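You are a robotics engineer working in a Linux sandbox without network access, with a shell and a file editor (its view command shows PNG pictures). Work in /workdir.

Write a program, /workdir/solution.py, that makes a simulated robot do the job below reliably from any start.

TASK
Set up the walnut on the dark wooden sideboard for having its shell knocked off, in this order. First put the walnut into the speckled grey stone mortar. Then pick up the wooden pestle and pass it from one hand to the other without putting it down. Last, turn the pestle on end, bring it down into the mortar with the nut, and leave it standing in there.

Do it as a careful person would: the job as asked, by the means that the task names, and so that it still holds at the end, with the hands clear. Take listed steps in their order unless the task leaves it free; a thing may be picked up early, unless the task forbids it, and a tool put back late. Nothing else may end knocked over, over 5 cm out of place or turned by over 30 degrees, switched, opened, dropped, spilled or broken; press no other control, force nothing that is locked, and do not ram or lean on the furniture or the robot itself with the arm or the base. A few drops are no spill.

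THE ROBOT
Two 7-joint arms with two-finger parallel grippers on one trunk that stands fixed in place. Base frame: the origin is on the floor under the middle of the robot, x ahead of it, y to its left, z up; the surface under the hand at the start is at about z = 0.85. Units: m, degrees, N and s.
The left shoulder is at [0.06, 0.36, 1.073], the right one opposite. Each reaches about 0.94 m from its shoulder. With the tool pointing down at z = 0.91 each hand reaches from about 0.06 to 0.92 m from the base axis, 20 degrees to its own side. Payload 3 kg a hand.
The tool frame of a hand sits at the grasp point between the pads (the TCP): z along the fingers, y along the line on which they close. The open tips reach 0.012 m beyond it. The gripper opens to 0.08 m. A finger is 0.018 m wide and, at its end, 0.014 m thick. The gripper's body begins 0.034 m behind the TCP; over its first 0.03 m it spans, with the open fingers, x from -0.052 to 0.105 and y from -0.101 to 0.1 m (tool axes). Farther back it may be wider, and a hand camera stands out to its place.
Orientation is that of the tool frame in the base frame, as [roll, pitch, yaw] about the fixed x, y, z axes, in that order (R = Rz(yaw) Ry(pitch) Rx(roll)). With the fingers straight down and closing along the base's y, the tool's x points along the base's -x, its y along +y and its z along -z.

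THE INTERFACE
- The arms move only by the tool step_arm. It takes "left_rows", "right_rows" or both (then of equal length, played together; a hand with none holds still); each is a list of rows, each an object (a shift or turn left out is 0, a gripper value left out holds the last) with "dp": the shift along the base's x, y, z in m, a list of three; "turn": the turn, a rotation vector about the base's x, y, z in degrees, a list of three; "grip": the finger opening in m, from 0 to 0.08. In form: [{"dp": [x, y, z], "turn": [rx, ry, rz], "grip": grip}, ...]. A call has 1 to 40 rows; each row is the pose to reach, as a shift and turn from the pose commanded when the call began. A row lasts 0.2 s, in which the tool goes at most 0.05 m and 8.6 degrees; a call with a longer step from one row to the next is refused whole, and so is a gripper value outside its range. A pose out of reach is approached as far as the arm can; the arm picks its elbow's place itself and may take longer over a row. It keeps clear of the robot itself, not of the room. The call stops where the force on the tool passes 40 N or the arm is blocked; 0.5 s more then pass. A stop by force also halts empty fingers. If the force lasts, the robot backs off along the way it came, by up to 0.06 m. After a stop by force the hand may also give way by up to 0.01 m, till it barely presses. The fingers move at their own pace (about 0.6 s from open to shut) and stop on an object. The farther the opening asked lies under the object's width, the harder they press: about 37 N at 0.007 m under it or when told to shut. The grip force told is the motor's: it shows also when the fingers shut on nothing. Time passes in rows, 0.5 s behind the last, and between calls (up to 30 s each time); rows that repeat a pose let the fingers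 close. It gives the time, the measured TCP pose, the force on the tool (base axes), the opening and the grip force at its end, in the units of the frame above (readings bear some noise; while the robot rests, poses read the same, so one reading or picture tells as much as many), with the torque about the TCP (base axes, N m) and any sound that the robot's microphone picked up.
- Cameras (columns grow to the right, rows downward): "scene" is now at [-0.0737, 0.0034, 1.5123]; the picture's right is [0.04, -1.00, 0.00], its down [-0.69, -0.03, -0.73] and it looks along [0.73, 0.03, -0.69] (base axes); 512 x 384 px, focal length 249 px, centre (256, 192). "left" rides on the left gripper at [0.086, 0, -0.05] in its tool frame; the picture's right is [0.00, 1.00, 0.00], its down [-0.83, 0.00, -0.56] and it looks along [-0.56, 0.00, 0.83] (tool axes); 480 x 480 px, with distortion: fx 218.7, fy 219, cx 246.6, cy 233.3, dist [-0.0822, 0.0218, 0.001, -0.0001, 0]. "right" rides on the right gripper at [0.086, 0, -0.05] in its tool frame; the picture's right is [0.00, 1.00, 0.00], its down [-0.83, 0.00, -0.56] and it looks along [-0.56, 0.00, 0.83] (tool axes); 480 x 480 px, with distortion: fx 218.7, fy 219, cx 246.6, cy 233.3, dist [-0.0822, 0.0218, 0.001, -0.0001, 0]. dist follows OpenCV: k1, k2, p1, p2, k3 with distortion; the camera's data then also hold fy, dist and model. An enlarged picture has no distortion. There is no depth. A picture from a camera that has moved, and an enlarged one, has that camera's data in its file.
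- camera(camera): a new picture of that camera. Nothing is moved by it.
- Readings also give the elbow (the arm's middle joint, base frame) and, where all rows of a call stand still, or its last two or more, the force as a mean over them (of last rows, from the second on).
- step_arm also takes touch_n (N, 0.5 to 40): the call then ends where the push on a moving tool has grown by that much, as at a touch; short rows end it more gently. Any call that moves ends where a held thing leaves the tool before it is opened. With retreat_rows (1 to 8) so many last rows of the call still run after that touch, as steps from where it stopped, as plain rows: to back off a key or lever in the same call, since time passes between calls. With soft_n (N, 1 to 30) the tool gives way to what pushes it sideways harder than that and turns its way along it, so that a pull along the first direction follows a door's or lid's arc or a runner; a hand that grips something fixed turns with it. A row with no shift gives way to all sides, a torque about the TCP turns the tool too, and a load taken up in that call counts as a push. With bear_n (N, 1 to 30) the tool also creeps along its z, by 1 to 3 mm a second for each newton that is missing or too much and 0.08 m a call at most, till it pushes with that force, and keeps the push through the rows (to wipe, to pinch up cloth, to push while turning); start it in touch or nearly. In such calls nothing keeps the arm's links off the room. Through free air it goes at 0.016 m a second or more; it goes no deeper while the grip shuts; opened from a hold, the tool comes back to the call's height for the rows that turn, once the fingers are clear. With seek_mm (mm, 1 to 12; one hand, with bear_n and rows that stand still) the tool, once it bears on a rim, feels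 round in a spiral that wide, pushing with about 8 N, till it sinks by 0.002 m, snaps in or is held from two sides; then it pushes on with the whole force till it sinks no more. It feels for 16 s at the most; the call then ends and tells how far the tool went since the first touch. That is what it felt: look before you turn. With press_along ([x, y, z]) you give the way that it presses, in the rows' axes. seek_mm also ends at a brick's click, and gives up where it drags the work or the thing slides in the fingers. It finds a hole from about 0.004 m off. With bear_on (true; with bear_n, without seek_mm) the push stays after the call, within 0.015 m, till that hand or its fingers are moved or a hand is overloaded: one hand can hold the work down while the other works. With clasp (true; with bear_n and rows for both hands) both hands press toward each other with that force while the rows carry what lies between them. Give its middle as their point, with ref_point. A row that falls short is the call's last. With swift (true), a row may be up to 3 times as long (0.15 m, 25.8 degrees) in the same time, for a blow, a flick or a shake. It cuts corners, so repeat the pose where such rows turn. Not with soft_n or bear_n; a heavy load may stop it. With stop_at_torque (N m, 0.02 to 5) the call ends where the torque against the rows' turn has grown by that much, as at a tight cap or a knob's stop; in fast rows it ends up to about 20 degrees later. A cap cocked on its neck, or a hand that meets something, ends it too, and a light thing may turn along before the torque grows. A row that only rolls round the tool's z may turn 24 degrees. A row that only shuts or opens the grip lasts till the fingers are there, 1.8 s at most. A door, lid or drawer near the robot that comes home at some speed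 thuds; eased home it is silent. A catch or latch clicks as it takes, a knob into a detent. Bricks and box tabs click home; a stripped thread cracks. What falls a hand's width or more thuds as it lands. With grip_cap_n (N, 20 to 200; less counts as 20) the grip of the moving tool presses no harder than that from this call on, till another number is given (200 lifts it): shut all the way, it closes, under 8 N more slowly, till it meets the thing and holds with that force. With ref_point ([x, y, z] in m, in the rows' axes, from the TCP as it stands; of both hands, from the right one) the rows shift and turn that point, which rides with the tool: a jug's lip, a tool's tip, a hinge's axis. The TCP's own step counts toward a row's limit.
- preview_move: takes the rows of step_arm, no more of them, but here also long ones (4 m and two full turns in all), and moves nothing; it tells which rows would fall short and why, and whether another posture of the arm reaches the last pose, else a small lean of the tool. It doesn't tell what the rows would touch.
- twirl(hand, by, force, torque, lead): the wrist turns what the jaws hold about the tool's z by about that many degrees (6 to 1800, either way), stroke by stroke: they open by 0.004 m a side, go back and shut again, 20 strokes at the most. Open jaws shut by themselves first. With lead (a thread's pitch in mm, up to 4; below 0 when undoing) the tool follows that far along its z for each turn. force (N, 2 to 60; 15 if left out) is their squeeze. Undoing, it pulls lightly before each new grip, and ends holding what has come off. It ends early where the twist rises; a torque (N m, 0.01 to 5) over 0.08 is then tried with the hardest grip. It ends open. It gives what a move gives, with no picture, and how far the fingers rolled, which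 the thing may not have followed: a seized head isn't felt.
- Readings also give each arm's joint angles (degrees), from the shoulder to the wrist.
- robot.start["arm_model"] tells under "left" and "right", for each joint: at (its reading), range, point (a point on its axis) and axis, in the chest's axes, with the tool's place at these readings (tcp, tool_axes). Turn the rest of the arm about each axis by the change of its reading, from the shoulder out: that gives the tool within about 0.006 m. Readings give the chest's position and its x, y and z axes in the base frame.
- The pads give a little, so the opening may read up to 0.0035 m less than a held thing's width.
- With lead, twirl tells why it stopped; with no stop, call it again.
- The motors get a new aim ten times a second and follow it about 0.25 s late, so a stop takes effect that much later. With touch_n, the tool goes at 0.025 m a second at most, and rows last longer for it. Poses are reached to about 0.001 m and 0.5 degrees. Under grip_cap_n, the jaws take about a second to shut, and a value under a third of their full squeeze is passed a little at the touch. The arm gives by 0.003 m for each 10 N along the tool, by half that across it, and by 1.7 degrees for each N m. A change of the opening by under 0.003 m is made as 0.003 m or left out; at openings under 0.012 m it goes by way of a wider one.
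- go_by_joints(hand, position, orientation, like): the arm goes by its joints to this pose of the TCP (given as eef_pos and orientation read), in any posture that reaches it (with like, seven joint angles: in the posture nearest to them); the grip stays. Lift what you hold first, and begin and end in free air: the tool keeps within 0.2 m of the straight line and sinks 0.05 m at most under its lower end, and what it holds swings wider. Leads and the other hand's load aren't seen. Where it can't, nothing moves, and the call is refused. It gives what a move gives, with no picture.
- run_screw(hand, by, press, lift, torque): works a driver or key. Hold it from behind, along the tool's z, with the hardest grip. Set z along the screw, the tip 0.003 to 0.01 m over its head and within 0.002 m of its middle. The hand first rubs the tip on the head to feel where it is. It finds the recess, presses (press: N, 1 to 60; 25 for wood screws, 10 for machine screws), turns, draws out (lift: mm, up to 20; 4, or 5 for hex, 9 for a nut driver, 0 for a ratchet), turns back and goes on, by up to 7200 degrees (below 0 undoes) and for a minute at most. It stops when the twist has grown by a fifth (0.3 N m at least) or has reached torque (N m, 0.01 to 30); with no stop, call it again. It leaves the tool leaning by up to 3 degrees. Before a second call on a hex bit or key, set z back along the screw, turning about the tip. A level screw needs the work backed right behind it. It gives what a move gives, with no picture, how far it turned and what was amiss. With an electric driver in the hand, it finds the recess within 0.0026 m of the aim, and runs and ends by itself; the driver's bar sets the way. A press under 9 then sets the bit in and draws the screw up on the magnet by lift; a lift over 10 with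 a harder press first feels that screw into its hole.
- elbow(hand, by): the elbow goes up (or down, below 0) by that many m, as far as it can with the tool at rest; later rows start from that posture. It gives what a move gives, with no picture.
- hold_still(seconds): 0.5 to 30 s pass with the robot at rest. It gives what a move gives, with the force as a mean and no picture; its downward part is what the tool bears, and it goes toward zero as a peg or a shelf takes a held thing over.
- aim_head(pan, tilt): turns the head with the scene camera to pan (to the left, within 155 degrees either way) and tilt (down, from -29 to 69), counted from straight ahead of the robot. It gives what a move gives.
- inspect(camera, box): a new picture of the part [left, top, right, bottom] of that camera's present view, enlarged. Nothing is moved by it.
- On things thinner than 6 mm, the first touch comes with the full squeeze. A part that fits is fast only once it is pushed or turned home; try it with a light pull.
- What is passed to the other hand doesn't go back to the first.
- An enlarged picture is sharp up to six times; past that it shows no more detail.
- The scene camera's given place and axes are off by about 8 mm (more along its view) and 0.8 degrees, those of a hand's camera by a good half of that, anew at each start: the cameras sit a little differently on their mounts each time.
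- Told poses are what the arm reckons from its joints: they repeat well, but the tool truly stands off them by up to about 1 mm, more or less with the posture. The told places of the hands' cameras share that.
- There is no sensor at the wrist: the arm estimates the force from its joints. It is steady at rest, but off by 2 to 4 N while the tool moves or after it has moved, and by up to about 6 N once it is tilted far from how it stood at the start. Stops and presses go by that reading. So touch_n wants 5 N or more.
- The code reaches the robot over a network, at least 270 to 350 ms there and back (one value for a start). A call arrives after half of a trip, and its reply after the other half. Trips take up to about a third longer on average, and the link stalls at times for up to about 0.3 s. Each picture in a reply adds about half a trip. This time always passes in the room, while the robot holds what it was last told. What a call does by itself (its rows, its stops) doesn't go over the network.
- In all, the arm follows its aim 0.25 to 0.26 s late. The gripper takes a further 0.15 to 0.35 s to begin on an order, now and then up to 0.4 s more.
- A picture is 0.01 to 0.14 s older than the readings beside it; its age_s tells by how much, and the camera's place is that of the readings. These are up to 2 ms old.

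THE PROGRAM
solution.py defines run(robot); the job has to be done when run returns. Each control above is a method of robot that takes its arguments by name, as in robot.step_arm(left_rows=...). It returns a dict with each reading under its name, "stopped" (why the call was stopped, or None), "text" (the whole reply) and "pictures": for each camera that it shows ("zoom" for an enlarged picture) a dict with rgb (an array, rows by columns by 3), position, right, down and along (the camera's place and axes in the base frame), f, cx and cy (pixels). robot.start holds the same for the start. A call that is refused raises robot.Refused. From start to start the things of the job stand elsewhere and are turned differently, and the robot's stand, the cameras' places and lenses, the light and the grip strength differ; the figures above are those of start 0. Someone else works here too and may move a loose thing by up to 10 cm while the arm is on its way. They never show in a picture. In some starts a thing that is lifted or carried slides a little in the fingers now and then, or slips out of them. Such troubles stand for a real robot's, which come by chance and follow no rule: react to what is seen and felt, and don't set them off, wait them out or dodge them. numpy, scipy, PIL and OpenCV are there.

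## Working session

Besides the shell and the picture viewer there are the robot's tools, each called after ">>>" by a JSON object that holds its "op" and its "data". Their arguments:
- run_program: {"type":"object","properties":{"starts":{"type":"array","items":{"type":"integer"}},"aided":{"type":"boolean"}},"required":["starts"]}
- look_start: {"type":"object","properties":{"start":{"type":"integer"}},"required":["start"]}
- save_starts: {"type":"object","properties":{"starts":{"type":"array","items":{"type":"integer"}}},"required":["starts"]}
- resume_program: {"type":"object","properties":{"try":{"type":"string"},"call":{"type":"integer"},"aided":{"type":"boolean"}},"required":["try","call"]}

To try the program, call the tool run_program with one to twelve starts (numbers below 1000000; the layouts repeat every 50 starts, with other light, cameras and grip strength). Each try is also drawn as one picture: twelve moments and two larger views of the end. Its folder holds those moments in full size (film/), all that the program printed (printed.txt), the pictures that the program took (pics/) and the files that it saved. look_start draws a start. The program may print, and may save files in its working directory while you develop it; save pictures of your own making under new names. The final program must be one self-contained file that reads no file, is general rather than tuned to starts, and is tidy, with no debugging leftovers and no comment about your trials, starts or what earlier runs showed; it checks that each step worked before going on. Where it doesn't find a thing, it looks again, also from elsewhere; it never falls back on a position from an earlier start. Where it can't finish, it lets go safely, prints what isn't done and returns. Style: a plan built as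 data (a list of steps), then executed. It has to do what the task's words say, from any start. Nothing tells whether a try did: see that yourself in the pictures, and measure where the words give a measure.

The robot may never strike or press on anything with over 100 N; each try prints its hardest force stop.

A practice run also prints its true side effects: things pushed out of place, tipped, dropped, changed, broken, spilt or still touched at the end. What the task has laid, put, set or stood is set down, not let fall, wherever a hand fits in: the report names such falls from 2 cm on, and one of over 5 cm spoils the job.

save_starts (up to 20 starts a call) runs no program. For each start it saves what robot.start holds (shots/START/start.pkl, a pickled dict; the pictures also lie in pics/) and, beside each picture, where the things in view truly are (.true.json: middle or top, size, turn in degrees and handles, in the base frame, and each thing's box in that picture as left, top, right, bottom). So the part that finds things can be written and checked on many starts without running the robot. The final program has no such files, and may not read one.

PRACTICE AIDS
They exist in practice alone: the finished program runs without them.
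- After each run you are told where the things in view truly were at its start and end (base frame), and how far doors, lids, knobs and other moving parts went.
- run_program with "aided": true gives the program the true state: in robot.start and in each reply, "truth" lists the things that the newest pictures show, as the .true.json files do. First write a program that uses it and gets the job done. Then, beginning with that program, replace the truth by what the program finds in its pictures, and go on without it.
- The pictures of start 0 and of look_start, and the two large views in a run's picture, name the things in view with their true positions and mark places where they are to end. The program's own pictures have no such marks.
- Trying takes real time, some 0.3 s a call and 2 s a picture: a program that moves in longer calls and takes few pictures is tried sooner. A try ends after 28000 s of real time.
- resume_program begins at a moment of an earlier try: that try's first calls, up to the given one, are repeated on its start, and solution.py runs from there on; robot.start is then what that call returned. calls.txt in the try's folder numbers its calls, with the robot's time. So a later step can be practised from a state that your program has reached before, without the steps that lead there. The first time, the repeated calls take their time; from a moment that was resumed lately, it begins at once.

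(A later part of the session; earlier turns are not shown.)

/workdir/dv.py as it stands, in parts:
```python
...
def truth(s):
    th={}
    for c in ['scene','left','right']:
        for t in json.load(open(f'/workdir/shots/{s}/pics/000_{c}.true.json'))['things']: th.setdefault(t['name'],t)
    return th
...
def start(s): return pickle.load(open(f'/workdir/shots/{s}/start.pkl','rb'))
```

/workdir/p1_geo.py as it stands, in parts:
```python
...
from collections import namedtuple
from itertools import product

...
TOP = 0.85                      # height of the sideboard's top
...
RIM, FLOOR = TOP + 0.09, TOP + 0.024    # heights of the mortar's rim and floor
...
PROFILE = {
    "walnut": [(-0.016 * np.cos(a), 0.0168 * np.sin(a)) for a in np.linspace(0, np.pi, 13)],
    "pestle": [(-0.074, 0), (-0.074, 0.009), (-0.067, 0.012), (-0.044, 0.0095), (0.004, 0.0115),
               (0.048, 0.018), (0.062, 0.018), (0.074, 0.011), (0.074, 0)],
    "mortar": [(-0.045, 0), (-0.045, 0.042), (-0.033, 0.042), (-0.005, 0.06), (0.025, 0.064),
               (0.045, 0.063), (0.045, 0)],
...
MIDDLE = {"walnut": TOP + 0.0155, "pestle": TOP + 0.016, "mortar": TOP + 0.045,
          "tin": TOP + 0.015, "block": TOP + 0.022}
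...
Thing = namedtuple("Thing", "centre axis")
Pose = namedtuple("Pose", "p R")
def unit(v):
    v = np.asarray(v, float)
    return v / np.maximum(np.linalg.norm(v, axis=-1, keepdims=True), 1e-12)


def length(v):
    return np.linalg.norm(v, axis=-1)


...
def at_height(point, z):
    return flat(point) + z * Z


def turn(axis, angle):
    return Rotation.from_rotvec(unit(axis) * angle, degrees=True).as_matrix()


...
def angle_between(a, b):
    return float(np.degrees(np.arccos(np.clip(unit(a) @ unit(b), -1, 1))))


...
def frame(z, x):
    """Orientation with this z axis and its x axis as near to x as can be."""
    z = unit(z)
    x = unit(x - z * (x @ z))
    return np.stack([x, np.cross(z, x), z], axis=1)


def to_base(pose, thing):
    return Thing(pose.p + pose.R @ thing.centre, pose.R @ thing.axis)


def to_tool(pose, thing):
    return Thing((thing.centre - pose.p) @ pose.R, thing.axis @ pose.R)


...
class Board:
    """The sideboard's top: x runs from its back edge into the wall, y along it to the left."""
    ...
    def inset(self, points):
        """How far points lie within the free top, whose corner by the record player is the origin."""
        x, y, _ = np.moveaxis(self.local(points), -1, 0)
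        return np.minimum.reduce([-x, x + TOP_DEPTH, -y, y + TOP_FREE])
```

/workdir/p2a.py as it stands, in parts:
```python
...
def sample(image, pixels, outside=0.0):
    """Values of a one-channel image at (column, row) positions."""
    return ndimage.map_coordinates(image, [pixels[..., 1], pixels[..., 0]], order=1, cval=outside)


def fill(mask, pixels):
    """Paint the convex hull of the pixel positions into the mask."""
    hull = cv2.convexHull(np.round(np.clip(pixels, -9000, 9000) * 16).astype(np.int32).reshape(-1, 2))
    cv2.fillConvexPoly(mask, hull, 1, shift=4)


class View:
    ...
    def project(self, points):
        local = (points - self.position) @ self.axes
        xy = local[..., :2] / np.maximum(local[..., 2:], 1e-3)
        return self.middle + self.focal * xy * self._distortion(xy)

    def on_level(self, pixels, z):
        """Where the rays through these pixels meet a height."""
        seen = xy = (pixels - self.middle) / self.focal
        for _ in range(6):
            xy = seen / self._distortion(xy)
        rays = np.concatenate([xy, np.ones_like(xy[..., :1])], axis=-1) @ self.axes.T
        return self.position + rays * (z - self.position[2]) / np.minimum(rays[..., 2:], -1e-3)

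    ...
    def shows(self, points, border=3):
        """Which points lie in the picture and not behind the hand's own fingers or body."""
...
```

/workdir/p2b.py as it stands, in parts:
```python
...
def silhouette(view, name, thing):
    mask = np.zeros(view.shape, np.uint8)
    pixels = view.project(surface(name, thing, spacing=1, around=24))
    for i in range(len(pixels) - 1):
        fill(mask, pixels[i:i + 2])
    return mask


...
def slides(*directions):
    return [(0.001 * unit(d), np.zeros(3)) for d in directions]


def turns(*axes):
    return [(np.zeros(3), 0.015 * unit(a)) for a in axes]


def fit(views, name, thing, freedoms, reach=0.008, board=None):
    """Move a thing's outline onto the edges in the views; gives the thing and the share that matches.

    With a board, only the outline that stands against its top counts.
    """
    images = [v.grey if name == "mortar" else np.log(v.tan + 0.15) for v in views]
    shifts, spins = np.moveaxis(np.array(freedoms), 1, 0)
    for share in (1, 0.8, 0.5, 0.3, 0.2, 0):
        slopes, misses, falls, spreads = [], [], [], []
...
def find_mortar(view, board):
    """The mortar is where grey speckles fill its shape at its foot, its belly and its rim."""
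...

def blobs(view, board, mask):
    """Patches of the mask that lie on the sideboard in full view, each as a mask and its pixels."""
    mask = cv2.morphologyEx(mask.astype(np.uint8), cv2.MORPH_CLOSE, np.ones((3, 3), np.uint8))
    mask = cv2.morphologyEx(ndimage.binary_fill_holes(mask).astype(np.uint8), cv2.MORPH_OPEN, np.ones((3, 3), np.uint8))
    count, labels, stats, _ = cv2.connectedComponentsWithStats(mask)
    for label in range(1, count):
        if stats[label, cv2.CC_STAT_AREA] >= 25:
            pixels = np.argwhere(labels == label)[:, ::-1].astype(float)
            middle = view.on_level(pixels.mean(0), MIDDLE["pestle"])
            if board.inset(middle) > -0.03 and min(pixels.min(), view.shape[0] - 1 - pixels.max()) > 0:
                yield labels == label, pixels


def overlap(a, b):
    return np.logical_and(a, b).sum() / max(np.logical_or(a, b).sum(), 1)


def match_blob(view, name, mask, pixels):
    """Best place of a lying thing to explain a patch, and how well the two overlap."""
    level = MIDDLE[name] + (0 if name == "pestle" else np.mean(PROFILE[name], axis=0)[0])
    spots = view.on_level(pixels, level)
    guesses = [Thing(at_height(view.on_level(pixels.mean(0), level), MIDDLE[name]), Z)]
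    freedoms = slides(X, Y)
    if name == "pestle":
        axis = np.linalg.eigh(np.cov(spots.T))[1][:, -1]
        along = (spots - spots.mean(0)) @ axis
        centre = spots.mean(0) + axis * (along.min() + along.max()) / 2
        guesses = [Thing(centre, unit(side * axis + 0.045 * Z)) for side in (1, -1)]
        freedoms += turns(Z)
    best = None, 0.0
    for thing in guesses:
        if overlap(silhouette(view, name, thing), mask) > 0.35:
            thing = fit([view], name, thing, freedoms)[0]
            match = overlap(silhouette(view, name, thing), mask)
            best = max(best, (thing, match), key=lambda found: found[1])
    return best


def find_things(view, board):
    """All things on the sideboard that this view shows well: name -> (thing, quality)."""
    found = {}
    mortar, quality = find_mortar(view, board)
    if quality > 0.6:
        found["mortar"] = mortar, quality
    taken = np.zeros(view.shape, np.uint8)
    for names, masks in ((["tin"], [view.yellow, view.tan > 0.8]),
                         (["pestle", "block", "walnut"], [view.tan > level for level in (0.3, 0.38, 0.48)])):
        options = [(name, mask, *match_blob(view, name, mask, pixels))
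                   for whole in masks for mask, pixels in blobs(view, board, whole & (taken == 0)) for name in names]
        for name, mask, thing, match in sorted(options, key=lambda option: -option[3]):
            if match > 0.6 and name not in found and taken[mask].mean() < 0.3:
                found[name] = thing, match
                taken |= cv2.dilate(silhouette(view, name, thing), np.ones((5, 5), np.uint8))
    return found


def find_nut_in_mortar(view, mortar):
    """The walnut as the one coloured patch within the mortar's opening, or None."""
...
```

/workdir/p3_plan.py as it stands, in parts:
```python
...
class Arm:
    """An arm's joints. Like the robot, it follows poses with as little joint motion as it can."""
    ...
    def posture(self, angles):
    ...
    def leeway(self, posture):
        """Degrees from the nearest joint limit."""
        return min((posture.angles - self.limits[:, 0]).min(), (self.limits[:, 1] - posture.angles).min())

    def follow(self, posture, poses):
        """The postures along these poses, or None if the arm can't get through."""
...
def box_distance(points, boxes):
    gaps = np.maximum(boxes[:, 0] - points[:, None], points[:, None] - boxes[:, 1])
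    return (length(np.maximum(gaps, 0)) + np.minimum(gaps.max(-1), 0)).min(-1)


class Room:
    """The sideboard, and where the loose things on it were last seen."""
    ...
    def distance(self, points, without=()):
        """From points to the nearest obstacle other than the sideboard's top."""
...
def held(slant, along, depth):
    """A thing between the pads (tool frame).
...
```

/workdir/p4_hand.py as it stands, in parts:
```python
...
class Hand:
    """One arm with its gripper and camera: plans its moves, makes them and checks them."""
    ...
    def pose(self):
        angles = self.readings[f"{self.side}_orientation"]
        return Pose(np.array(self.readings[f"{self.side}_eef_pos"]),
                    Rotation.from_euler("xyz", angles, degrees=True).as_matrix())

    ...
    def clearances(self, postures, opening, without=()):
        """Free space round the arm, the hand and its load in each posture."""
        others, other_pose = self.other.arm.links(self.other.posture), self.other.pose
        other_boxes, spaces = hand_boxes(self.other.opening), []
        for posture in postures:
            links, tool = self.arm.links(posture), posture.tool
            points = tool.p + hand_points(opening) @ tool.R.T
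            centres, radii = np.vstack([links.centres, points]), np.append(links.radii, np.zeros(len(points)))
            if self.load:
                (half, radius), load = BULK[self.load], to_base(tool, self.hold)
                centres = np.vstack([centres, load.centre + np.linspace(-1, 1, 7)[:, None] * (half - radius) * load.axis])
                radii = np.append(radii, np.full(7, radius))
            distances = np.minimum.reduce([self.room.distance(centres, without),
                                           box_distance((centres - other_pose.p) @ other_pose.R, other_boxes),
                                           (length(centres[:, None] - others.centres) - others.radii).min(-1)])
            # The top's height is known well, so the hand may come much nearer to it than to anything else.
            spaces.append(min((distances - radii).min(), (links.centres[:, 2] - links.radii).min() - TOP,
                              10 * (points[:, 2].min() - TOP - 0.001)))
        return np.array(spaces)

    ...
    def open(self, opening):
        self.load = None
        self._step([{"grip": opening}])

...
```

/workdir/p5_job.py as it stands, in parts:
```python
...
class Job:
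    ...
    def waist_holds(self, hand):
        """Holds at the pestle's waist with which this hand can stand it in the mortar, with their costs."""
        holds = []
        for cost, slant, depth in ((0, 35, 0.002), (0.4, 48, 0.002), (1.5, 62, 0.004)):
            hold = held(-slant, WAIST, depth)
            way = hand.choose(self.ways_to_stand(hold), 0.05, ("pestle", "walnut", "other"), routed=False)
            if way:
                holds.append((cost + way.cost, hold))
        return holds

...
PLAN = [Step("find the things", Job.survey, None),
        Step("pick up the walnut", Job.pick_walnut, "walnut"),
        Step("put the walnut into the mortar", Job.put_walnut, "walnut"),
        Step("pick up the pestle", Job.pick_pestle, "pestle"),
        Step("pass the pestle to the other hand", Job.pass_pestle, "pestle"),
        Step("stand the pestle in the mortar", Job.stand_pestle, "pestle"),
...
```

```bash
cd /workdir && python3 - <<'E'
import re
def sub(f,a,b,n=1):
    s=open(f).read(); assert s.count(a)>=1,(f,a); open(f,'w').write(s.replace(a,b) if n==0 else s.replace(a,b,n))
sub('p1_geo.py','from itertools import product','from functools import lru_cache\nfrom itertools import product')
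sub('p4_hand.py','''            distances = np.minimum.reduce([self.room.distance(centres, without),
                                           box_distance((centres - other_pose.p) @ other_pose.R, other_boxes),
                                           (length(centres[:, None] - others.centres) - others.radii).min(-1)])
''','''            distances = self.room.distance(centres, without)
            if "other arm" not in without:
                distances = np.minimum.reduce([distances,
                                               box_distance((centres - other_pose.p) @ other_pose.R, other_boxes),
                                               (length(centres[:, None] - others.centres) - others.radii).min(-1)])
''')
sub('p5_job.py','"other")','"other arm")',0)
s=open('p2b.py').read()
s=s[:s.index('def blobs(')]+'''def blobs(view, board, mask):
    """Patches of the mask that lie on the sideboard in full view, each as a mask and its pixels."""
    square = np.ones((3, 3), np.uint8)
    mask = cv2.morphologyEx(mask.astype(np.uint8), cv2.MORPH_CLOSE, square)
    mask = cv2.morphologyEx(ndimage.binary_fill_holes(mask).astype(np.uint8), cv2.MORPH_OPEN, square)
    count, labels, stats, middles = cv2.connectedComponentsWithStats(mask)
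    for label in range(1, count):
        if stats[label, cv2.CC_STAT_AREA] >= 25 and board.inset(view.on_level(middles[label], MIDDLE["pestle"])) > -0.03:
            patch = labels == label
            fringe = cv2.dilate(patch.astype(np.uint8), square, iterations=2) > patch
            if view.shows(view.on_level(np.argwhere(fringe)[:, ::-1], TOP), 0).mean() > 0.97:
                yield patch, np.argwhere(patch)[:, ::-1].astype(float)


'''+s[s.index('def overlap('):s.index('def match_blob(')]+'''def match_blob(view, name, mask, pixels):
    """Best place of a lying thing to explain a patch, and how well the two overlap."""
    level = MIDDLE[name] + (0 if name == "pestle" else np.mean(PROFILE[name], axis=0)[0])
    spots = view.on_level(pixels, level)
    guesses = [Thing(at_height(view.on_level(pixels.mean(0), level), MIDDLE[name]), Z)]
    if name == "pestle":
        axis = np.linalg.eigh(np.cov(spots.T))[1][:, -1]
        along = (spots - spots.mean(0)) @ axis
        centre = spots.mean(0) + axis * (along.min() + along.max()) / 2
        guesses = [Thing(centre, unit(side * axis + 0.045 * Z)) for side in (1, -1)]
    best = None, 0.0
    for thing in guesses:
        if overlap(silhouette(view, name, thing), mask) > 0.35:
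            thing = fit([view], name, thing, resting(name))[0]
            match = overlap(silhouette(view, name, thing), mask)
            best = max(best, (thing, match), key=lambda found: found[1])
    return best


def find_things(view, board, wanted):
    """Those of the wanted things that this view shows well on the sideboard: name -> (thing, quality)."""
    found = {}
    taken = np.zeros(view.shape, np.uint8)
    mortar, quality = find_mortar(view, board)
    if quality > 0.6:
        found["mortar"] = mortar, quality
        taken |= silhouette(view, "mortar", mortar)
    for names, masks in ((["tin"], [view.yellow, view.tan > 0.8]),
                         (["pestle", "block", "walnut"], [view.tan > level for level in (0.3, 0.38, 0.48)])):
        options = [(name, mask, *match_blob(view, name, mask, pixels))
                   for whole in masks for mask, pixels in blobs(view, board, whole & (taken == 0))
                   for name in names if name in wanted]
        for name, mask, thing, match in sorted(options, key=lambda option: -option[3]):
            if match > 0.6 and name not in found and taken[mask].mean() < 0.3:
                found[name] = thing, match
                taken |= cv2.dilate(silhouette(view, name, thing), np.ones((5, 5), np.uint8))
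    return found


def find_nut_in_mortar(views, mortar):
    """The walnut as the one coloured patch within the mortar's opening, or None."""
    view = views[0]
    opening = np.zeros(view.shape, np.uint8)
    circle = np.array([turn(Z, a) @ X for a in range(0, 360, 15)])
    fill(opening, view.project(at_height(mortar.centre, RIM) + 0.048 * circle))
    coloured = cv2.blur(((view.grey < 0.3) & (opening > 0)).astype(np.float32), (3, 3))
    steps = np.arange(-0.028, 0.029, 0.002)
    places = at_height(mortar.centre, FLOOR + 0.0155) + np.array([(x, y, 0) for x, y in product(steps, steps)
                                                                   if np.hypot(x, y) < 0.028])
    disc = np.concatenate([r * circle for r in (0.005, 0.01, 0.014)]) @ frame(places[0] - view.position, X).T
    score = sample(coloured, view.project(places[:, None] + disc)).mean(1)
    if score.max() < 0.4:
        return None
    nut, quality = fit([view], "walnut", Thing(places[score > score.max() - 0.02].mean(0), Z), slides(X, Y), 0.005)
    return nut if quality > 0.3 else None


def find_pestle_in_mortar(views, mortar):
    return None


def find_held_pestle(views, pose, hold):
    """The pestle in a hand, where it may have slid along the pads or swung between them; or None."""
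    best = None, 0.35
    for angle in (0, -12, 12, -25, 25, -40, 40):
        guess = to_base(Pose(pose.p, pose.R @ turn(Y, angle)), hold)
        freedoms = slides(*pose.R.T) + turns(pose.R[:, 1], np.cross(pose.R[:, 1], guess.axis))
        best = max(best, fit(views, "pestle", guess, freedoms), key=lambda found: found[1])
        if best[1] > 0.7:
            break
    return best[0]


'''
s=s.replace('''def fit(views''','''def resting(name):
    """The ways in which a thing can move while it rests on the top."""
    return slides(X, Y) + (turns(Z) if name == "pestle" else [])


def fit(views''')
open('p2b.py','w').write(s)
E
cat > ed.py <<'E'
def sub(f,a,b,n=1):
    s=open(f).read(); assert s.count(a)>=1,(f,a); assert n==0 or s.count(a)==1,('many',f,a); open(f,'w').write(s.replace(a,b))
def between(f,a,b,new):
    s=open(f).read(); i=s.index(a); j=s.index(b,i+1) if b else len(s); open(f,'w').write(s[:i]+new+s[j:])
E
cat > dev_tail.py <<'E'


# ================================ development logging (not part of the final program)
import pickle as _pk, time as _time, traceback as _tb
np.set_printoptions(precision=1, suppress=True, linewidth=220)
_N = {'walnut': 'walnut', 'boxwood pestle': 'pestle', 'mortar': 'mortar', 'beeswax tin': 'tin', 'felt polishing block': 'block'}
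_T, _LOG, _J = {}, [], []
class _Rec:
    def __init__(s, r): s._r = r; s.start = r.start; s.Refused = r.Refused; s.n = 0; s._up(r.start)
    def _up(s, rep):
        for t in rep.get('truth') or []:
            if t['name'] in _N and 'centre' in t: _T[_N[t['name']]] = t
    def __getattr__(s, k):
        f = getattr(s._r, k)
        def g(**kw):
            s.n += 1; rep = f(**kw); old = dict(_T); s._up(rep)
            ch = ' '.join(f"{n}@{t['centre']}/{t['yaw']:.0f}/{t['tilt']}" for n, t in _T.items() if n not in old or length(np.array(t['centre']) - old[n]['centre']) > 0.0012 or (n=='pestle' and t['tilt'] != old[n]['tilt']))
            if k == 'step_arm':
                h = 'left' if 'left_rows' in kw else 'right'
                print(f"  {s.n} t{rep['t']:.0f} {h[0].upper()} n{len(kw[h+'_rows'])} {np.round(np.array(rep[h+'_eef_pos'])*1000).astype(int)} o{rep[h+'_opening']*1000:.1f} F{np.array(rep[h+'_ft_force'])} q{np.round(rep[h+'_joint angles']).astype(int)}", ('STOP ' + rep['stopped'][:90]) if rep['stopped'] else '', ch, rep.get('sound', ''))
            elif ch: print(f"  {s.n} {k}", ch)
            return rep
        return g
def _err(n, t):
    if n not in _T or t is None: return f'{n}:{None if t is None else np.round(t.centre*1000)}'
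    o = f"{n}:{(t.centre - _T[n]['centre']) * 1000}"
    if n == 'pestle': o += f" yaw {np.degrees(np.arctan2(t.axis[1], t.axis[0])):.1f}/{_T[n]['yaw']} tilt {np.degrees(np.arcsin(abs(t.axis[2]))):.1f}/{_T[n]['tilt']}"
    return o
def _wrap(owner, name, after):
    get, put = (owner.get, owner.__setitem__) if isinstance(owner, dict) else (lambda n: getattr(owner, n), lambda n, v: setattr(owner, n, v))
    f = get(name)
    def g(*a, **k):
        t0 = _time.process_time(); r = f(*a, **k); after(r, _time.process_time() - t0, *a, **k); return r
    put(name, g)
def _look(v, dt, h):
    v.n = h.robot.n
    _LOG.append(dict(n=h.robot.n, side=h.side, pose=tuple(h.pose), opening=h.opening, mount=h.mount_error, mq=h.mount_quality, truth=dict(_T), load=h.load, hold=h.hold and tuple(h.hold),
                     other=(tuple(h.other.pose), h.other.opening, h.other.load, h.other.hold and tuple(h.other.hold)), things={k: tuple(t) for k, t in h.room.things.items()},
                     board=h.room.board and (h.room.board.origin, h.room.board.axes[:, 0])))
    print(f'  {v.n} look {h.side}' + (f' mount {h.mount_error*[1000,1000,1000,1]} q{h.mount_quality:.2f}' if h.opening > .078 else ''))
_wrap(Hand, 'look', _look)
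_wrap(globals(), 'find_things', lambda r, dt, *a: print('     found', ' '.join(_err(n, t) + f'({q:.2f})' for n, (t, q) in r.items()), f'{dt:.1f}s'))
_wrap(globals(), 'find_nut_in_mortar', lambda r, dt, *a: print('     in mortar', _err('walnut', r)))
_wrap(globals(), 'find_pestle_in_mortar', lambda r, dt, *a: print('     in mortar', _err('pestle', r), r and np.round(angle_between(r.axis, -Z), 1)))
_wrap(globals(), 'find_held_pestle', lambda r, dt, v, pose, hold, *a: print('     held', _err('pestle', r), r and (to_tool(pose, r).centre * 1000, round(float(np.degrees(np.arctan2(*to_tool(pose, r).axis[::2]))), 1), round(float(np.degrees(to_tool(pose, r).axis[1])), 1)), f'{dt:.1f}s'))
_run = run
def run(robot):
    rec = _Rec(robot)
    def named(st):
        def act(job):
            print(f'== {st.words} (cpu {_time.process_time():.0f}s)'); st.action(job)
        return st._replace(action=act)
    PLAN[:] = [named(st) for st in PLAN]
    try: _run(rec)
    except Exception: print(_tb.format_exc())
    finally: _pk.dump(_LOG, open('looks.pkl', 'wb'))
E
cat > build.sh <<'E'
#!/bin/sh
cd /workdir
cat p1_geo.py p2a.py p2b.py p3_plan.py p4_hand.py p5_job.py > sol.py
if [ "$1" = final ]; then cp sol.py solution.py; else cat sol.py dev_tail.py $1 > solution.py; fi
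python3 -m pyflakes sol.py 2>/dev/null; python3 -c "import solution" && wc -l sol.py
E
chmod +x build.sh; ./build.sh
cat > fake.py <<'E'
"""offline planner test with a kinematic fake robot and true-state vision"""
import sys,time,io,contextlib,numpy as np,dv,sol
from sol import *
np.set_printoptions(precision=2,suppress=True,linewidth=200)
N={'walnut':'walnut','pestle':'boxwood pestle','mortar':'mortar','tin':'beeswax tin','block':'felt polishing block'}
def layout(s):
    th=dv.truth(s%30); o,ex,ey=dv.board(th); b=Board(o+.177*ex-.05*ey,ex)
    T={n:Thing(np.array(th[m]['centre']),unit(turn(Z,th[m]['yaw'])@X+.045*Z) if n=='pestle' else Z) for n,m in N.items() if m in th}
    if s>=30:
        r=np.random.default_rng(s)
        T['pestle']=Thing(T['pestle'].centre,turn(Z,r.uniform(0,360))@T['pestle'].axis)
        n=r.choice(['walnut','pestle','mortar'])
        for i in range(100):
            c=T[n].centre+turn(Z,r.uniform(0,360))@X*r.uniform(.04,.1); R=Room(); R.board=b; R.things=T
            rad={'walnut':.018,'pestle':.074,'mortar':.065}[n]
            if R.distance(c[None],[n])[0]>rad+.03 and b.inset(c)>rad*.8+.015: T[n]=Thing(c,T[n].axis); break
    return b,T
class Fake:
    class Refused(Exception): pass
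    def __init__(s,n):
        s.start=dv.start(n%30); s.r=dict(s.start); s.board,s.T=layout(n); s.held={}; s.t=0; s.log=[]
        ch=Pose(np.array(s.r['chest position']),np.array(s.r['chest axes']).T); s.arm={h:Arm(s.r['arm_model'][h],ch,1) for h in('left','right')}
    def hold_still(s,seconds): s.t+=seconds; return dict(s.r,stopped=None)
    def step_arm(s,touch_n=None,**kw):
        (k,rows),=kw.items(); h=k[:-5]; a=s.arm[h]; P=a.posture(np.array(s.r[h+'_joint angles'])); p0=P.tool; stop=None; last=np.zeros(6); lee=99
        for row in rows:
            cur=np.r_[row.get('dp',[0,0,0]),row.get('turn',[0,0,0])]; assert length(cur[:3]-last[:3])<=.05 and length(cur[3:]-last[3:])<=8.6,(cur,last); last=cur
            Q=a.follow(P,[Pose(p0.p+cur[:3],Rotation.from_rotvec(cur[3:],degrees=True).as_matrix()@p0.R)])
            if not Q: break
            P=Q[0]; s.t+=.2; lee=min(lee,a.leeway(P))
            if h in s.held:
                n,hold=s.held[h]; s.T[n]=to_base(P.tool,hold)
                if touch_n and n=='pestle' and s.T[n].axis[2]<-.9 and s.T[n].centre[2]<FLOOR+.074: stop='touch'; break
            if 'grip' in row:
                s.r[h+'_opening']=row['grip']; s.held.pop(h,None)
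                if row['grip']==0:
                    n='walnut' if length(s.T['walnut'].centre-P.tool.p)<.01 else 'pestle'; hold=to_tool(P.tool,s.T[n]); s.held[h]=n,hold
                    s.r[h+'_opening']=.033 if n=='walnut' else .0205 if hold.centre@hold.axis>0 else .031
                    s.log.append(f"{h[0].upper()}{n[0]} sl{np.degrees(np.arctan2(hold.axis[0],hold.axis[2])):.0f} lee{a.leeway(P):.0f}"+(f' @{P.tool.p}' if P.tool.p[2]>.9 else ''))
                elif len(rows)==1 and row['grip']<.045: s.log.append(f"rel z{P.tool.p[2]:.3f} lean{angle_between(P.tool.R[:,2],-Z):.0f} lee{a.leeway(P):.0f}")
        s.t+=1; s.r.update({h+'_joint angles':P.angles,h+'_eef_pos':P.tool.p,h+'_orientation':Rotation.from_matrix(P.tool.R).as_euler('xyz',degrees=True),'stopped':stop})
        if V: print(h,len(rows),P.tool.p,np.round(P.angles))
        return s.r
V=len(sys.argv)==2
for n in range(int(sys.argv[1]),int(sys.argv[-1])+V):
    F=Fake(n); sol.Hand.look=lambda h:None; sol.find_board=lambda v:F.board
    sol.find_things=lambda v,b,w:{k:(t,1) for k,t in F.T.items() if k in w}
    sol.find_nut_in_mortar=lambda *a:Thing(at_height(F.T['walnut'].centre+[.001,.002,0],FLOOR+.0155),Z); sol.find_held_pestle=sol.find_pestle_in_mortar=lambda *a:F.T['pestle']
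    t0=time.process_time(); out=io.StringIO()
    with contextlib.redirect_stdout(sys.stdout if V else out): sol.run(F)
    L=out.getvalue().splitlines()
    print(n,f'{F.t:.0f}s cpu{time.process_time()-t0:.0f}',' | '.join(F.log),'' if len(L)<2 else f'\n    !! {len(L)} {L[0]} ... {L[-1][:30]}',flush=True)
E
OMP_NUM_THREADS=1 python3 fake.py 0
```

```text
1230 sol.py
right 4 [ 0.44 -0.16  1.2 ] [ 20. -29.   7. 130.   3.  70.   5.]
left 3 [0.44 0.22 1.2 ] [ 12. -33.   7. 134.   2.  72.  10.]
left 8 [0.38 0.47 1.2 ] [  1. -42. -14. 136.  -9.  85.  -9.]
right 12 [ 0.74 -0.22  0.99] [11. 30.  1. 88. -1. 61. 57.]
right 15 [ 0.74 -0.22  0.91] [11. 35.  1. 91. -1. 53. 57.]
right 10 [ 0.74 -0.22  0.87] [11. 39.  1. 92. -1. 49. 57.]
right 1 [ 0.74 -0.22  0.87] [11. 39.  1. 92. -1. 49. 57.]
right 8 [ 0.74 -0.22  0.99] [11. 30.  1. 88. -1. 61. 57.]
right 10 [ 0.72 -0.04  0.99] [21. 38.  7. 75. -5. 67. 59.]
right 5 [ 0.72 -0.04  0.97] [21. 39.  7. 76. -5. 64. 59.]
right 12 [ 0.72 -0.04  0.91] [22. 43.  6. 79. -5. 58. 59.]
right 1 [ 0.72 -0.04  0.91] [22. 43.  6. 79. -5. 58. 59.]
right 7 [ 0.72 -0.04  0.99] [21. 38.  7. 75. -5. 67. 59.]
right 17 [ 0.38 -0.47  1.2 ] [  0. -42. -14. 136.  -9.  85.  -9.]
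left 22 [0.48 0.24 0.98] [  42.  -14.  -25.  147.  -12.   46. -102.]
left 15 [0.48 0.24 0.91] [  43.   -4.  -27.  150.   -8.   33. -105.]
left 10 [0.48 0.24 0.87] [  43.    4.  -27.  150.   -1.   25. -110.]
left 1 [0.48 0.24 0.87] [  43.    4.  -27.  150.   -1.   25. -110.]
left 8 [0.48 0.24 0.99] [  43.  -14.  -26.  147.  -12.   46. -102.]
left 7 [0.59 0.11 0.99] [ 47.  13. -23. 116.   6.  53. -88.]
right 15 [ 0.55 -0.05  1.05] [ 54.   1. -29. 131.  82.  44. -99.]
right 11 [ 0.56 -0.    1.02] [  55.    8.  -27.  127.   89.   43. -102.]
right 10 [0.56 0.04 0.99] [  56.   15.  -25.  121.   95.   43. -104.]
right 1 [0.56 0.04 0.99] [  56.   15.  -25.  121.   95.   43. -104.]
left 1 [0.59 0.11 0.99] [ 47.  13. -23. 116.   6.  53. -88.]
left 5 [0.6  0.13 1.05] [ 46.   8. -24. 112.   4.  61. -90.]
left 19 [0.38 0.47 1.2 ] [ 13. -44. -22. 136. -15.  86.  -2.]
right 38 [ 0.67 -0.04  1.09] [  65.   14.  -38.  115.    3.   20. -151.]
right 4 [ 0.68 -0.04  1.09] [  66.   15.  -40.  113.   -4.   22. -157.]
right 7 [ 0.71 -0.06  1.08] [  60.   19.  -36.  110.    2.   21. -163.]
right 35 [ 0.71 -0.05  0.99] [  55.   27.  -31.  111.    7.   12. -165.]
right 1 [ 0.71 -0.05  0.99] [  55.   27.  -31.  111.    7.   12. -165.]
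right 1 [ 0.71 -0.05  0.99] [  55.   27.  -31.  111.    7.   12. -165.]
right 7 [ 0.66 -0.06  1.07] [  70.   13.  -44.  120.   -6.   17. -155.]
right 24 [ 0.46 -0.35  1.16] [ 40. -42. -31. 140. -23.  68. -35.]
right 10 [ 0.38 -0.47  1.2 ] [ 19. -46. -26. 136. -18.  87.   1.]
Done: the walnut is in the mortar, and the pestle has changed hands and stands in it.
0 112s cpu3 Rw sl180 lee56 | rel z0.909 lean0 lee43 | Lp sl90 lee24 | Rp sl-35 lee53 @[0.56 0.04 0.99] | rel z0.993 lean35 lee44 
```

```bash
cd /workdir && export OMP_NUM_THREADS=1; (timeout 560 python3 fake.py 0 30 > /tmp/f0.txt 2>&1 &) ; timeout 560 python3 fake.py 30 60 > /tmp/f1.txt 2>&1; sleep 5; cat /tmp/f0.txt; grep -B1 '!!' /tmp/f1.txt; wc -l /tmp/f1.txt
```

```text
0 112s cpu3 Rw sl180 lee56 | rel z0.909 lean0 lee43 | Lp sl90 lee24 | Rp sl-35 lee53 @[0.56 0.04 0.99] | rel z0.993 lean35 lee44 
1 10s cpu27  
    !! 14 Setback at 'pick up the walnut': the left hand can't get at the walnut. ... Not done: pick up the walnut; 
2 120s cpu5 Lw sl-150 lee21 | rel z0.909 lean0 lee24 | Rp sl90 lee19 | Lp sl-35 lee45 @[0.56 0.04 0.99] | rel z0.993 lean35 lee52 
3 109s cpu4 Lw sl-165 lee33 | rel z0.909 lean0 lee55 | Lp sl90 lee31 | Rp sl-35 lee54 @[0.5  0.12 0.99] | rel z0.993 lean35 lee46 
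4 113s cpu4 Rw sl-150 lee37 | rel z0.909 lean0 lee52 | Lp sl90 lee30 | Rp sl-35 lee36 @[ 0.5  -0.04  0.99] | rel z0.993 lean35 lee45 
5 352s cpu18 Lw sl180 lee40 | rel z0.909 lean0 lee22 | Rp sl102 lee65 | Rp sl90 lee59 | Rp sl90 lee59 | Rp sl90 lee59 | Rp sl90 lee59 | Rp sl90 lee59 | Rp sl90 lee59 | Rp sl90 lee59 | Rp sl90 lee59 | Rp sl90 lee59 | Rp sl90 lee59 | Rp sl90 lee59 
    !! 14 Setback at 'pass the pestle to the other hand': the way to the pestle's handle is not free. ... Not done: pick up the pestle; 
6 107s cpu2 Rw sl180 lee55 | rel z0.909 lean0 lee35 | Rp sl90 lee19 | Lp sl-35 lee19 @[0.5  0.2  0.99] | rel z0.993 lean35 lee43 
7 132s cpu11 Lw sl180 lee49 | rel z0.909 lean0 lee47 | Rp sl114 lee55 | Rp sl90 lee64 | Lp sl-62 lee11 @[0.56 0.04 0.99] 
    !! 15 Setback at 'pass the pestle to the other hand': the way to the pestle's handle is not free. ... Not done: pass the pestle to t
8 117s cpu5 Rw sl138 lee20 | rel z0.909 lean0 lee32 | Rp sl90 lee62 | Lp sl-35 lee41 @[0.52 0.05 0.99] | rel z0.993 lean35 lee56 
9 116s cpu5 Lw sl-150 lee10 | rel z0.909 lean0 lee20 | Rp sl90 lee39 | Lp sl-48 lee42 @[0.52 0.05 0.99] | rel z0.993 lean48 lee29 
10 106s cpu3 Lw sl180 lee62 | rel z0.909 lean0 lee21 | Lp sl90 lee31 | Rp sl-48 lee60 @[0.58 0.03 0.99] | rel z0.993 lean48 lee39 
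11 111s cpu5 Lw sl-150 lee10 | rel z0.909 lean0 lee50 | Rp sl102 lee26 | Lp sl-35 lee35 @[0.52 0.21 0.99] | rel z0.993 lean35 lee67 
12 105s cpu4 Rw sl-165 lee57 | rel z0.909 lean0 lee39 | Rp sl90 lee57 | Lp sl-35 lee24 @[0.46 0.13 0.99] | rel z0.993 lean35 lee47 
13 105s cpu2 Rw sl180 lee59 | rel z0.909 lean0 lee29 | Rp sl90 lee60 | Lp sl-35 lee23 @[0.5  0.12 0.99] | rel z0.993 lean35 lee61 
14 39s cpu4 Rw sl-165 lee60 | rel z0.914 lean12 lee22 
    !! 14 Setback at 'pick up the pestle': the left hand can't get at the pestle. ... Not done: pick up the pestle; 
15 114s cpu4 Rw sl-165 lee37 | rel z0.909 lean0 lee41 | Lp sl90 lee47 | Rp sl-35 lee53 @[0.56 0.04 0.99] | rel z0.993 lean35 lee27 
16 101s cpu4 Rw sl180 lee55 | rel z0.909 lean0 lee51 | Rp sl90 lee38 | Lp sl-35 lee35 @[0.52 0.21 0.99] | rel z0.993 lean35 lee44 
17 38s cpu4 Rw sl-165 lee58 | rel z0.911 lean6 lee18 
    !! 14 Setback at 'pick up the pestle': the left hand can't get at the pestle. ... Not done: pick up the pestle; 
18 33s cpu13 Lw sl180 lee51 | rel z0.909 lean0 lee58 
    !! 15 Setback at 'pick up the pestle': the left hand has no free way. ... Not done: pick up the pestle; 
19 116s cpu5 Lw sl180 lee25 | rel z0.909 lean0 lee18 | Rp sl90 lee56 | Lp sl-62 lee52 @[0.58 0.05 0.99] | rel z0.993 lean62 lee53 
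20 49s cpu3 Lw sl-165 lee19 | rel z0.909 lean0 lee47 
    !! 14 Setback at 'pick up the pestle': the left hand can't get at the pestle. ... Not done: pick up the pestle; 
21 77s cpu5 Rw sl165 lee39 | rel z0.909 lean0 lee44 | Rp sl90 lee46 | Lp sl-35 lee32 @[0.56 0.04 0.99] 
    !! 15 Setback at 'stand the pestle in the mortar': the left hand can't bring the pestle over the mortar. ... Not done: pass the pestle to t
22 37s cpu2 Rw sl180 lee65 | rel z0.909 lean0 lee68 
    !! 14 Setback at 'pick up the pestle': the left hand can't get at the pestle. ... Not done: pick up the pestle; 
23 114s cpu4 Rw sl165 lee41 | rel z0.914 lean12 lee15 | Lp sl90 lee42 | Rp sl-48 lee54 @[0.52 0.03 0.99] | rel z0.993 lean48 lee45 
24 113s cpu3 Rw sl180 lee66 | rel z0.909 lean0 lee34 | Lp sl90 lee10 | Rp sl-35 lee48 @[ 0.58 -0.13  0.99] | rel z0.993 lean35 lee29 
25 367s cpu12 Lw sl180 lee47 | rel z0.909 lean0 lee57 | Lp sl90 lee32 | Lp sl90 lee58 | Lp sl90 lee58 | Lp sl90 lee58 | Lp sl90 lee58 | Lp sl90 lee58 | Lp sl90 lee57 | Lp sl90 lee57 | Lp sl90 lee57 | Lp sl90 lee57 | Lp sl90 lee57 | Lp sl90 lee57 | Lp sl90 lee57 
    !! 14 Setback at 'pass the pestle to the other hand': the right hand can't get at the pestle's handle. ... Not done: pick up the pestle; 
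26 105s cpu5 Rw sl-165 lee52 | rel z0.909 lean0 lee46 | Rp sl90 lee57 | Lp sl-48 lee53 @[0.58 0.05 0.99] | rel z0.993 lean48 lee37 
27 116s cpu4 Lw sl-150 lee15 | rel z0.909 lean0 lee66 | Rp sl90 lee54 | Lp sl-35 lee41 @[0.52 0.05 0.99] | rel z0.993 lean35 lee38 
28 37s cpu4 Rw sl165 lee55 | rel z0.929 lean25 lee18 
    !! 14 Setback at 'pick up the pestle': the left hand can't get at the pestle. ... Not done: pick up the pestle; 
29 70s cpu3 Rw sl180 lee49 | rel z0.909 lean0 lee53 | Rp sl102 lee17 | Lp sl-35 lee36 @[0.56 0.12 0.99] 
    !! 15 Setback at 'stand the pestle in the mortar': the left hand can't bring the pestle over the mortar. ... Not done: pass the pestle to t
31 10s cpu27  
    !! 14 Setback at 'pick up the walnut': the left hand can't get at the walnut. ... Not done: pick up the walnut; 
--
34 75s cpu4 Rw sl180 lee63 | rel z0.909 lean0 lee52 | Rp sl90 lee52 | Lp sl-35 lee22 @[0.5  0.04 0.99] 
    !! 15 Setback at 'stand the pestle in the mortar': the left hand can't bring the pestle over the mortar. ... Not done: pass the pestle to t
35 42s cpu2 Lw sl180 lee40 | rel z0.909 lean0 lee51 
    !! 14 Setback at 'pick up the pestle': the left hand can't get at the pestle. ... Not done: pick up the pestle; 
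--
37 460s cpu22 Lw sl180 lee49 | rel z0.909 lean0 lee47 | Lp sl90 lee42 | Lp sl90 lee58 | Lp sl90 lee58 | Lp sl90 lee58 | Lp sl90 lee58 | Lp sl90 lee58 | Lp sl90 lee58 | Lp sl90 lee58 | Lp sl90 lee58 | Lp sl90 lee58 | Lp sl90 lee58 | Lp sl90 lee58 | Lp sl90 lee58 
    !! 14 Setback at 'pass the pestle to the other hand': the right hand can't get at the pestle's handle. ... Not done: pick up the pestle; 
--
39 41s cpu4 Lw sl-150 lee13 | rel z0.909 lean0 lee20 
    !! 14 Setback at 'pick up the pestle': the left hand can't get at the pestle. ... Not done: pick up the pestle; 
40 33s cpu11 Lw sl180 lee64 | rel z0.909 lean0 lee21 
    !! 15 Setback at 'pick up the pestle': the left hand has no free way. ... Not done: pick up the pestle; 
--
44 154s cpu8 Rw sl-165 lee60 | Lw sl-180 lee61 | rel z0.909 lean0 lee60 | Rp sl90 lee41 | Lp sl-35 lee28 @[0.56 0.04 0.99] | rel z0.993 lean35 lee45 
    !! 2 Setback at 'put the walnut into the mortar': the right hand doesn't reach into the mortar. ... Done: the walnut is in the mor
45 10s cpu25  
    !! 14 Setback at 'pick up the walnut': the left hand can't get at the walnut. ... Not done: pick up the walnut; 
--
48 33s cpu14 Lw sl180 lee51 | rel z0.909 lean0 lee58 
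    !! 15 Setback at 'pick up the pestle': the left hand has no free way. ... Not done: pick up the pestle; 
--
51 38s cpu3 Rw sl165 lee39 | rel z0.909 lean0 lee57 
    !! 14 Setback at 'pick up the pestle': the left hand can't get at the pestle. ... Not done: pick up the pestle; 
52 38s cpu4 Rw sl-180 lee60 | rel z0.909 lean0 lee68 
    !! 14 Setback at 'pick up the pestle': the left hand can't get at the pestle. ... Not done: pick up the pestle; 
--
55 38s cpu4 Lw sl180 lee17 | rel z0.909 lean0 lee28 
    !! 14 Setback at 'pick up the pestle': the left hand can't get at the pestle. ... Not done: pick up the pestle; 
56 33s cpu15 Rw sl-165 lee52 | rel z0.909 lean0 lee46 
    !! 15 Setback at 'pick up the pestle': the right hand has no free way. ... Not done: pick up the pestle; 
57 34s cpu16 Rw sl-165 lee44 | rel z0.911 lean6 lee21 
    !! 15 Setback at 'pick up the pestle': the right hand has no free way. ... Not done: pick up the pestle; 
58 37s cpu4 Rw sl165 lee55 | rel z0.929 lean25 lee18 
    !! 14 Setback at 'pick up the pestle': the left hand can't get at the pestle. ... Not done: pick up the pestle; 
45 /tmp/f1.txt
```

>>> {"op": "run_program", "data": {"starts": [0], "aided": true}}

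```text
start 0: the program ran to its end; ended at 155 s after 68 calls; force stops 0; side effects: none; picture: runs/008_start0/film.png
truly, at the start (base frame, m): walnut middle [0.741, -0.219, 0.865], turned 8.0 degrees; mortar middle [0.718, -0.035, 0.895], turned -5.0 degrees; boxwood pestle middle [0.463, 0.218, 0.866], turned 52.0 degrees; felt polishing block middle [0.458, -0.127, 0.872], turned -86.0 degrees; tone arm middle [0.557, 0.464, 0.969], turned to 0.0 degrees (shut 0.0, open 48.0); beeswax tin middle [0.461, -0.006, 0.865], turned -86.0 degrees; record player plug middle [0.849, 0.379, 0.97], turned -86.0 degrees; record player knob middle [0.372, 0.46, 0.896], turned to 0.0 degrees (shut 0.0, open 90.0)
truly, at the end (base frame, m): mortar middle [0.718, -0.035, 0.895], turned -5.0 degrees; boxwood pestle middle [0.734, -0.036, 0.948], turned -139.0 degrees; tone arm middle [0.557, 0.464, 0.969], turned to 0.0 degrees (shut 0.0, open 48.0); record player knob middle [0.372, 0.46, 0.896], turned to 0.0 degrees (shut 0.0, open 90.0); record platter middle [0.539, 0.666, 0.945], turned to -0.0 degrees (shut 0.0, open 360.0); record player middle [0.542, 0.621, 0.904], turned -86.0 degrees
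truly, parts that move: tone arm turns from 0 (shut) to 48 (open) degrees: 0 at the start, 0 to 0 on the way, 0 at the end; record player knob turns from 0 (shut) to 90 (open) degrees: 0 at the start, 0 to 0 on the way, 0 at the end; record platter turns from 0 (shut) to 360 (open) degrees: -0 at the start, -0 to -0 on the way, -0 at the end; right sideboard drawer slides from 0 (shut) to 316 (open) mm: 0 at the start, 0 to 0 on the way, 0 at the end; middle sideboard drawer slides from 0 (shut) to 316 (open) mm: 0 at the start, 0 to 0 on the way, 0 at the end
ilt 6.0/5 (array([-23.4,  -1. ,   1.6]), 91.6, 0.4) 0.0s
  45 t98 R n12 [560  -8 999] o49.6 F[ 0.8 -0.3  1.9] q[  38   12  -15  126   95   57 -100]   
  46 look left
  47 look right
     held pestle:[-0.1  0.4  0.4] yaw 68.9/68.0 tilt 4.4/5 (array([-24. ,  -0. ,   0.7]), 90.0, -0.3) 0.1s
  48 t101 R n10 [563  36 981] o49.6 F[ 0.1 -1.2  0.6] q[ 44  18 -16 121  97  54 -97]   
  49 t103 R n1 [563  36 981] o21.8 F[ 0.  -0.9  0.8] q[ 44  18 -16 121  97  54 -97]   
  50 t104 L n1 [588 102 986] o60.5 F[-0.4  0.3  0.5] q[ 48  13 -22 116   0  52 -85]   
  51 t106 L n5 [ 597  126 1048] o60.5 F[-0.5  0.3 -0.9] q[ 46   8 -22 112  -1  60 -87]   
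== stand the pestle in the mortar (cpu 10s)
  52 t111 L n20 [ 380  470 1200] o60.5 F[ 0.4 -1.2  2.5] q[ 14 -44 -23 136 -16  87  -2]   
  53 t119 R n35 [ 657  -34 1068] o21.8 F[2.  1.4 0. ] q[  57   13  -28  118   33   17 -170]  pestle@[0.654, -0.014, 1.026]/107/96 
  54 t122 R n8 [ 680  -49 1089] o21.8 F[2.6 1.8 0. ] q[  60   14  -34  114    8   20 -177]  pestle@[0.682, -0.048, 1.043]/-158/89 
  55 look right
     found  0.4s
     held pestle:[2.8 1.9 6.4] yaw -156.6/-163.0 tilt 88.4/89 (array([-18. ,   0.2,  35.5]), -36.3, 0.1) 0.0s
     in mortar walnut:[ 0.1 -0.4  0.5]
  56 t126 R n13 [ 739  -34 1072] o21.4 F[2.1 1.5 0. ] q[  52   25  -29  102   17   20 -184]  pestle@[0.742, -0.034, 1.026]/8/90 
  57 look right
     held pestle:[3.4 2.  6.8] yaw -154.4/7.0 tilt 89.8/90 (array([-17.7,  -0.1,  35.5]), -36.7, 0.0) 0.0s
  58 t134 R n35 [732 -36 994] o21.1 F[-0.1  0.8  0.8] q[  47   30  -21  106   21   10 -188] STOP stopped in row 31 (right hand): the force on the tool changed by as much as was asked; the walnut@[0.7, -0.036, 0.889]/31/0 pestle@[0.735, -0.035, 0.948]/-130/90 
  60 look right
     held pestle:[1.1 0.1 7.7] yaw -152.0/-128.0 tilt 87.1/90 (array([-19.5,   0.2,  33.5]), -39.6, 0.5) 0.0s
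  61 t137 R n1 [731 -36 994] o25.3 F[0.  0.1 1.1] q[  47   29  -21  106   21   10 -188]   
  63 t140 R n1 [731 -36 994] o50.2 F[0.  0.3 1. ] q[  47   29  -21  106   21   10 -188]   
  64 t142 R n6 [ 681  -55 1066] o50.2 F[0.7 1.4 0.3] q[  57   15  -31  117   10   14 -180]   
== see that the pestle stays standing (cpu 11s)
  66 look right
== take the hands clear (cpu 11s)
  67 t151 R n24 [ 475 -339 1158] o50.2 F[-0.7 -0.7 -0.9] q[ 32 -37 -26 140 -14  63 -48]   
  68 t154 R n11 [ 379 -470 1200] o50.2 F[-0.4 -0.2  0.4] q[  8 -43 -19 136 -13  85  -6]   
Done: the walnut is in the mortar, and the pestle has changed hands and stands in it.
```

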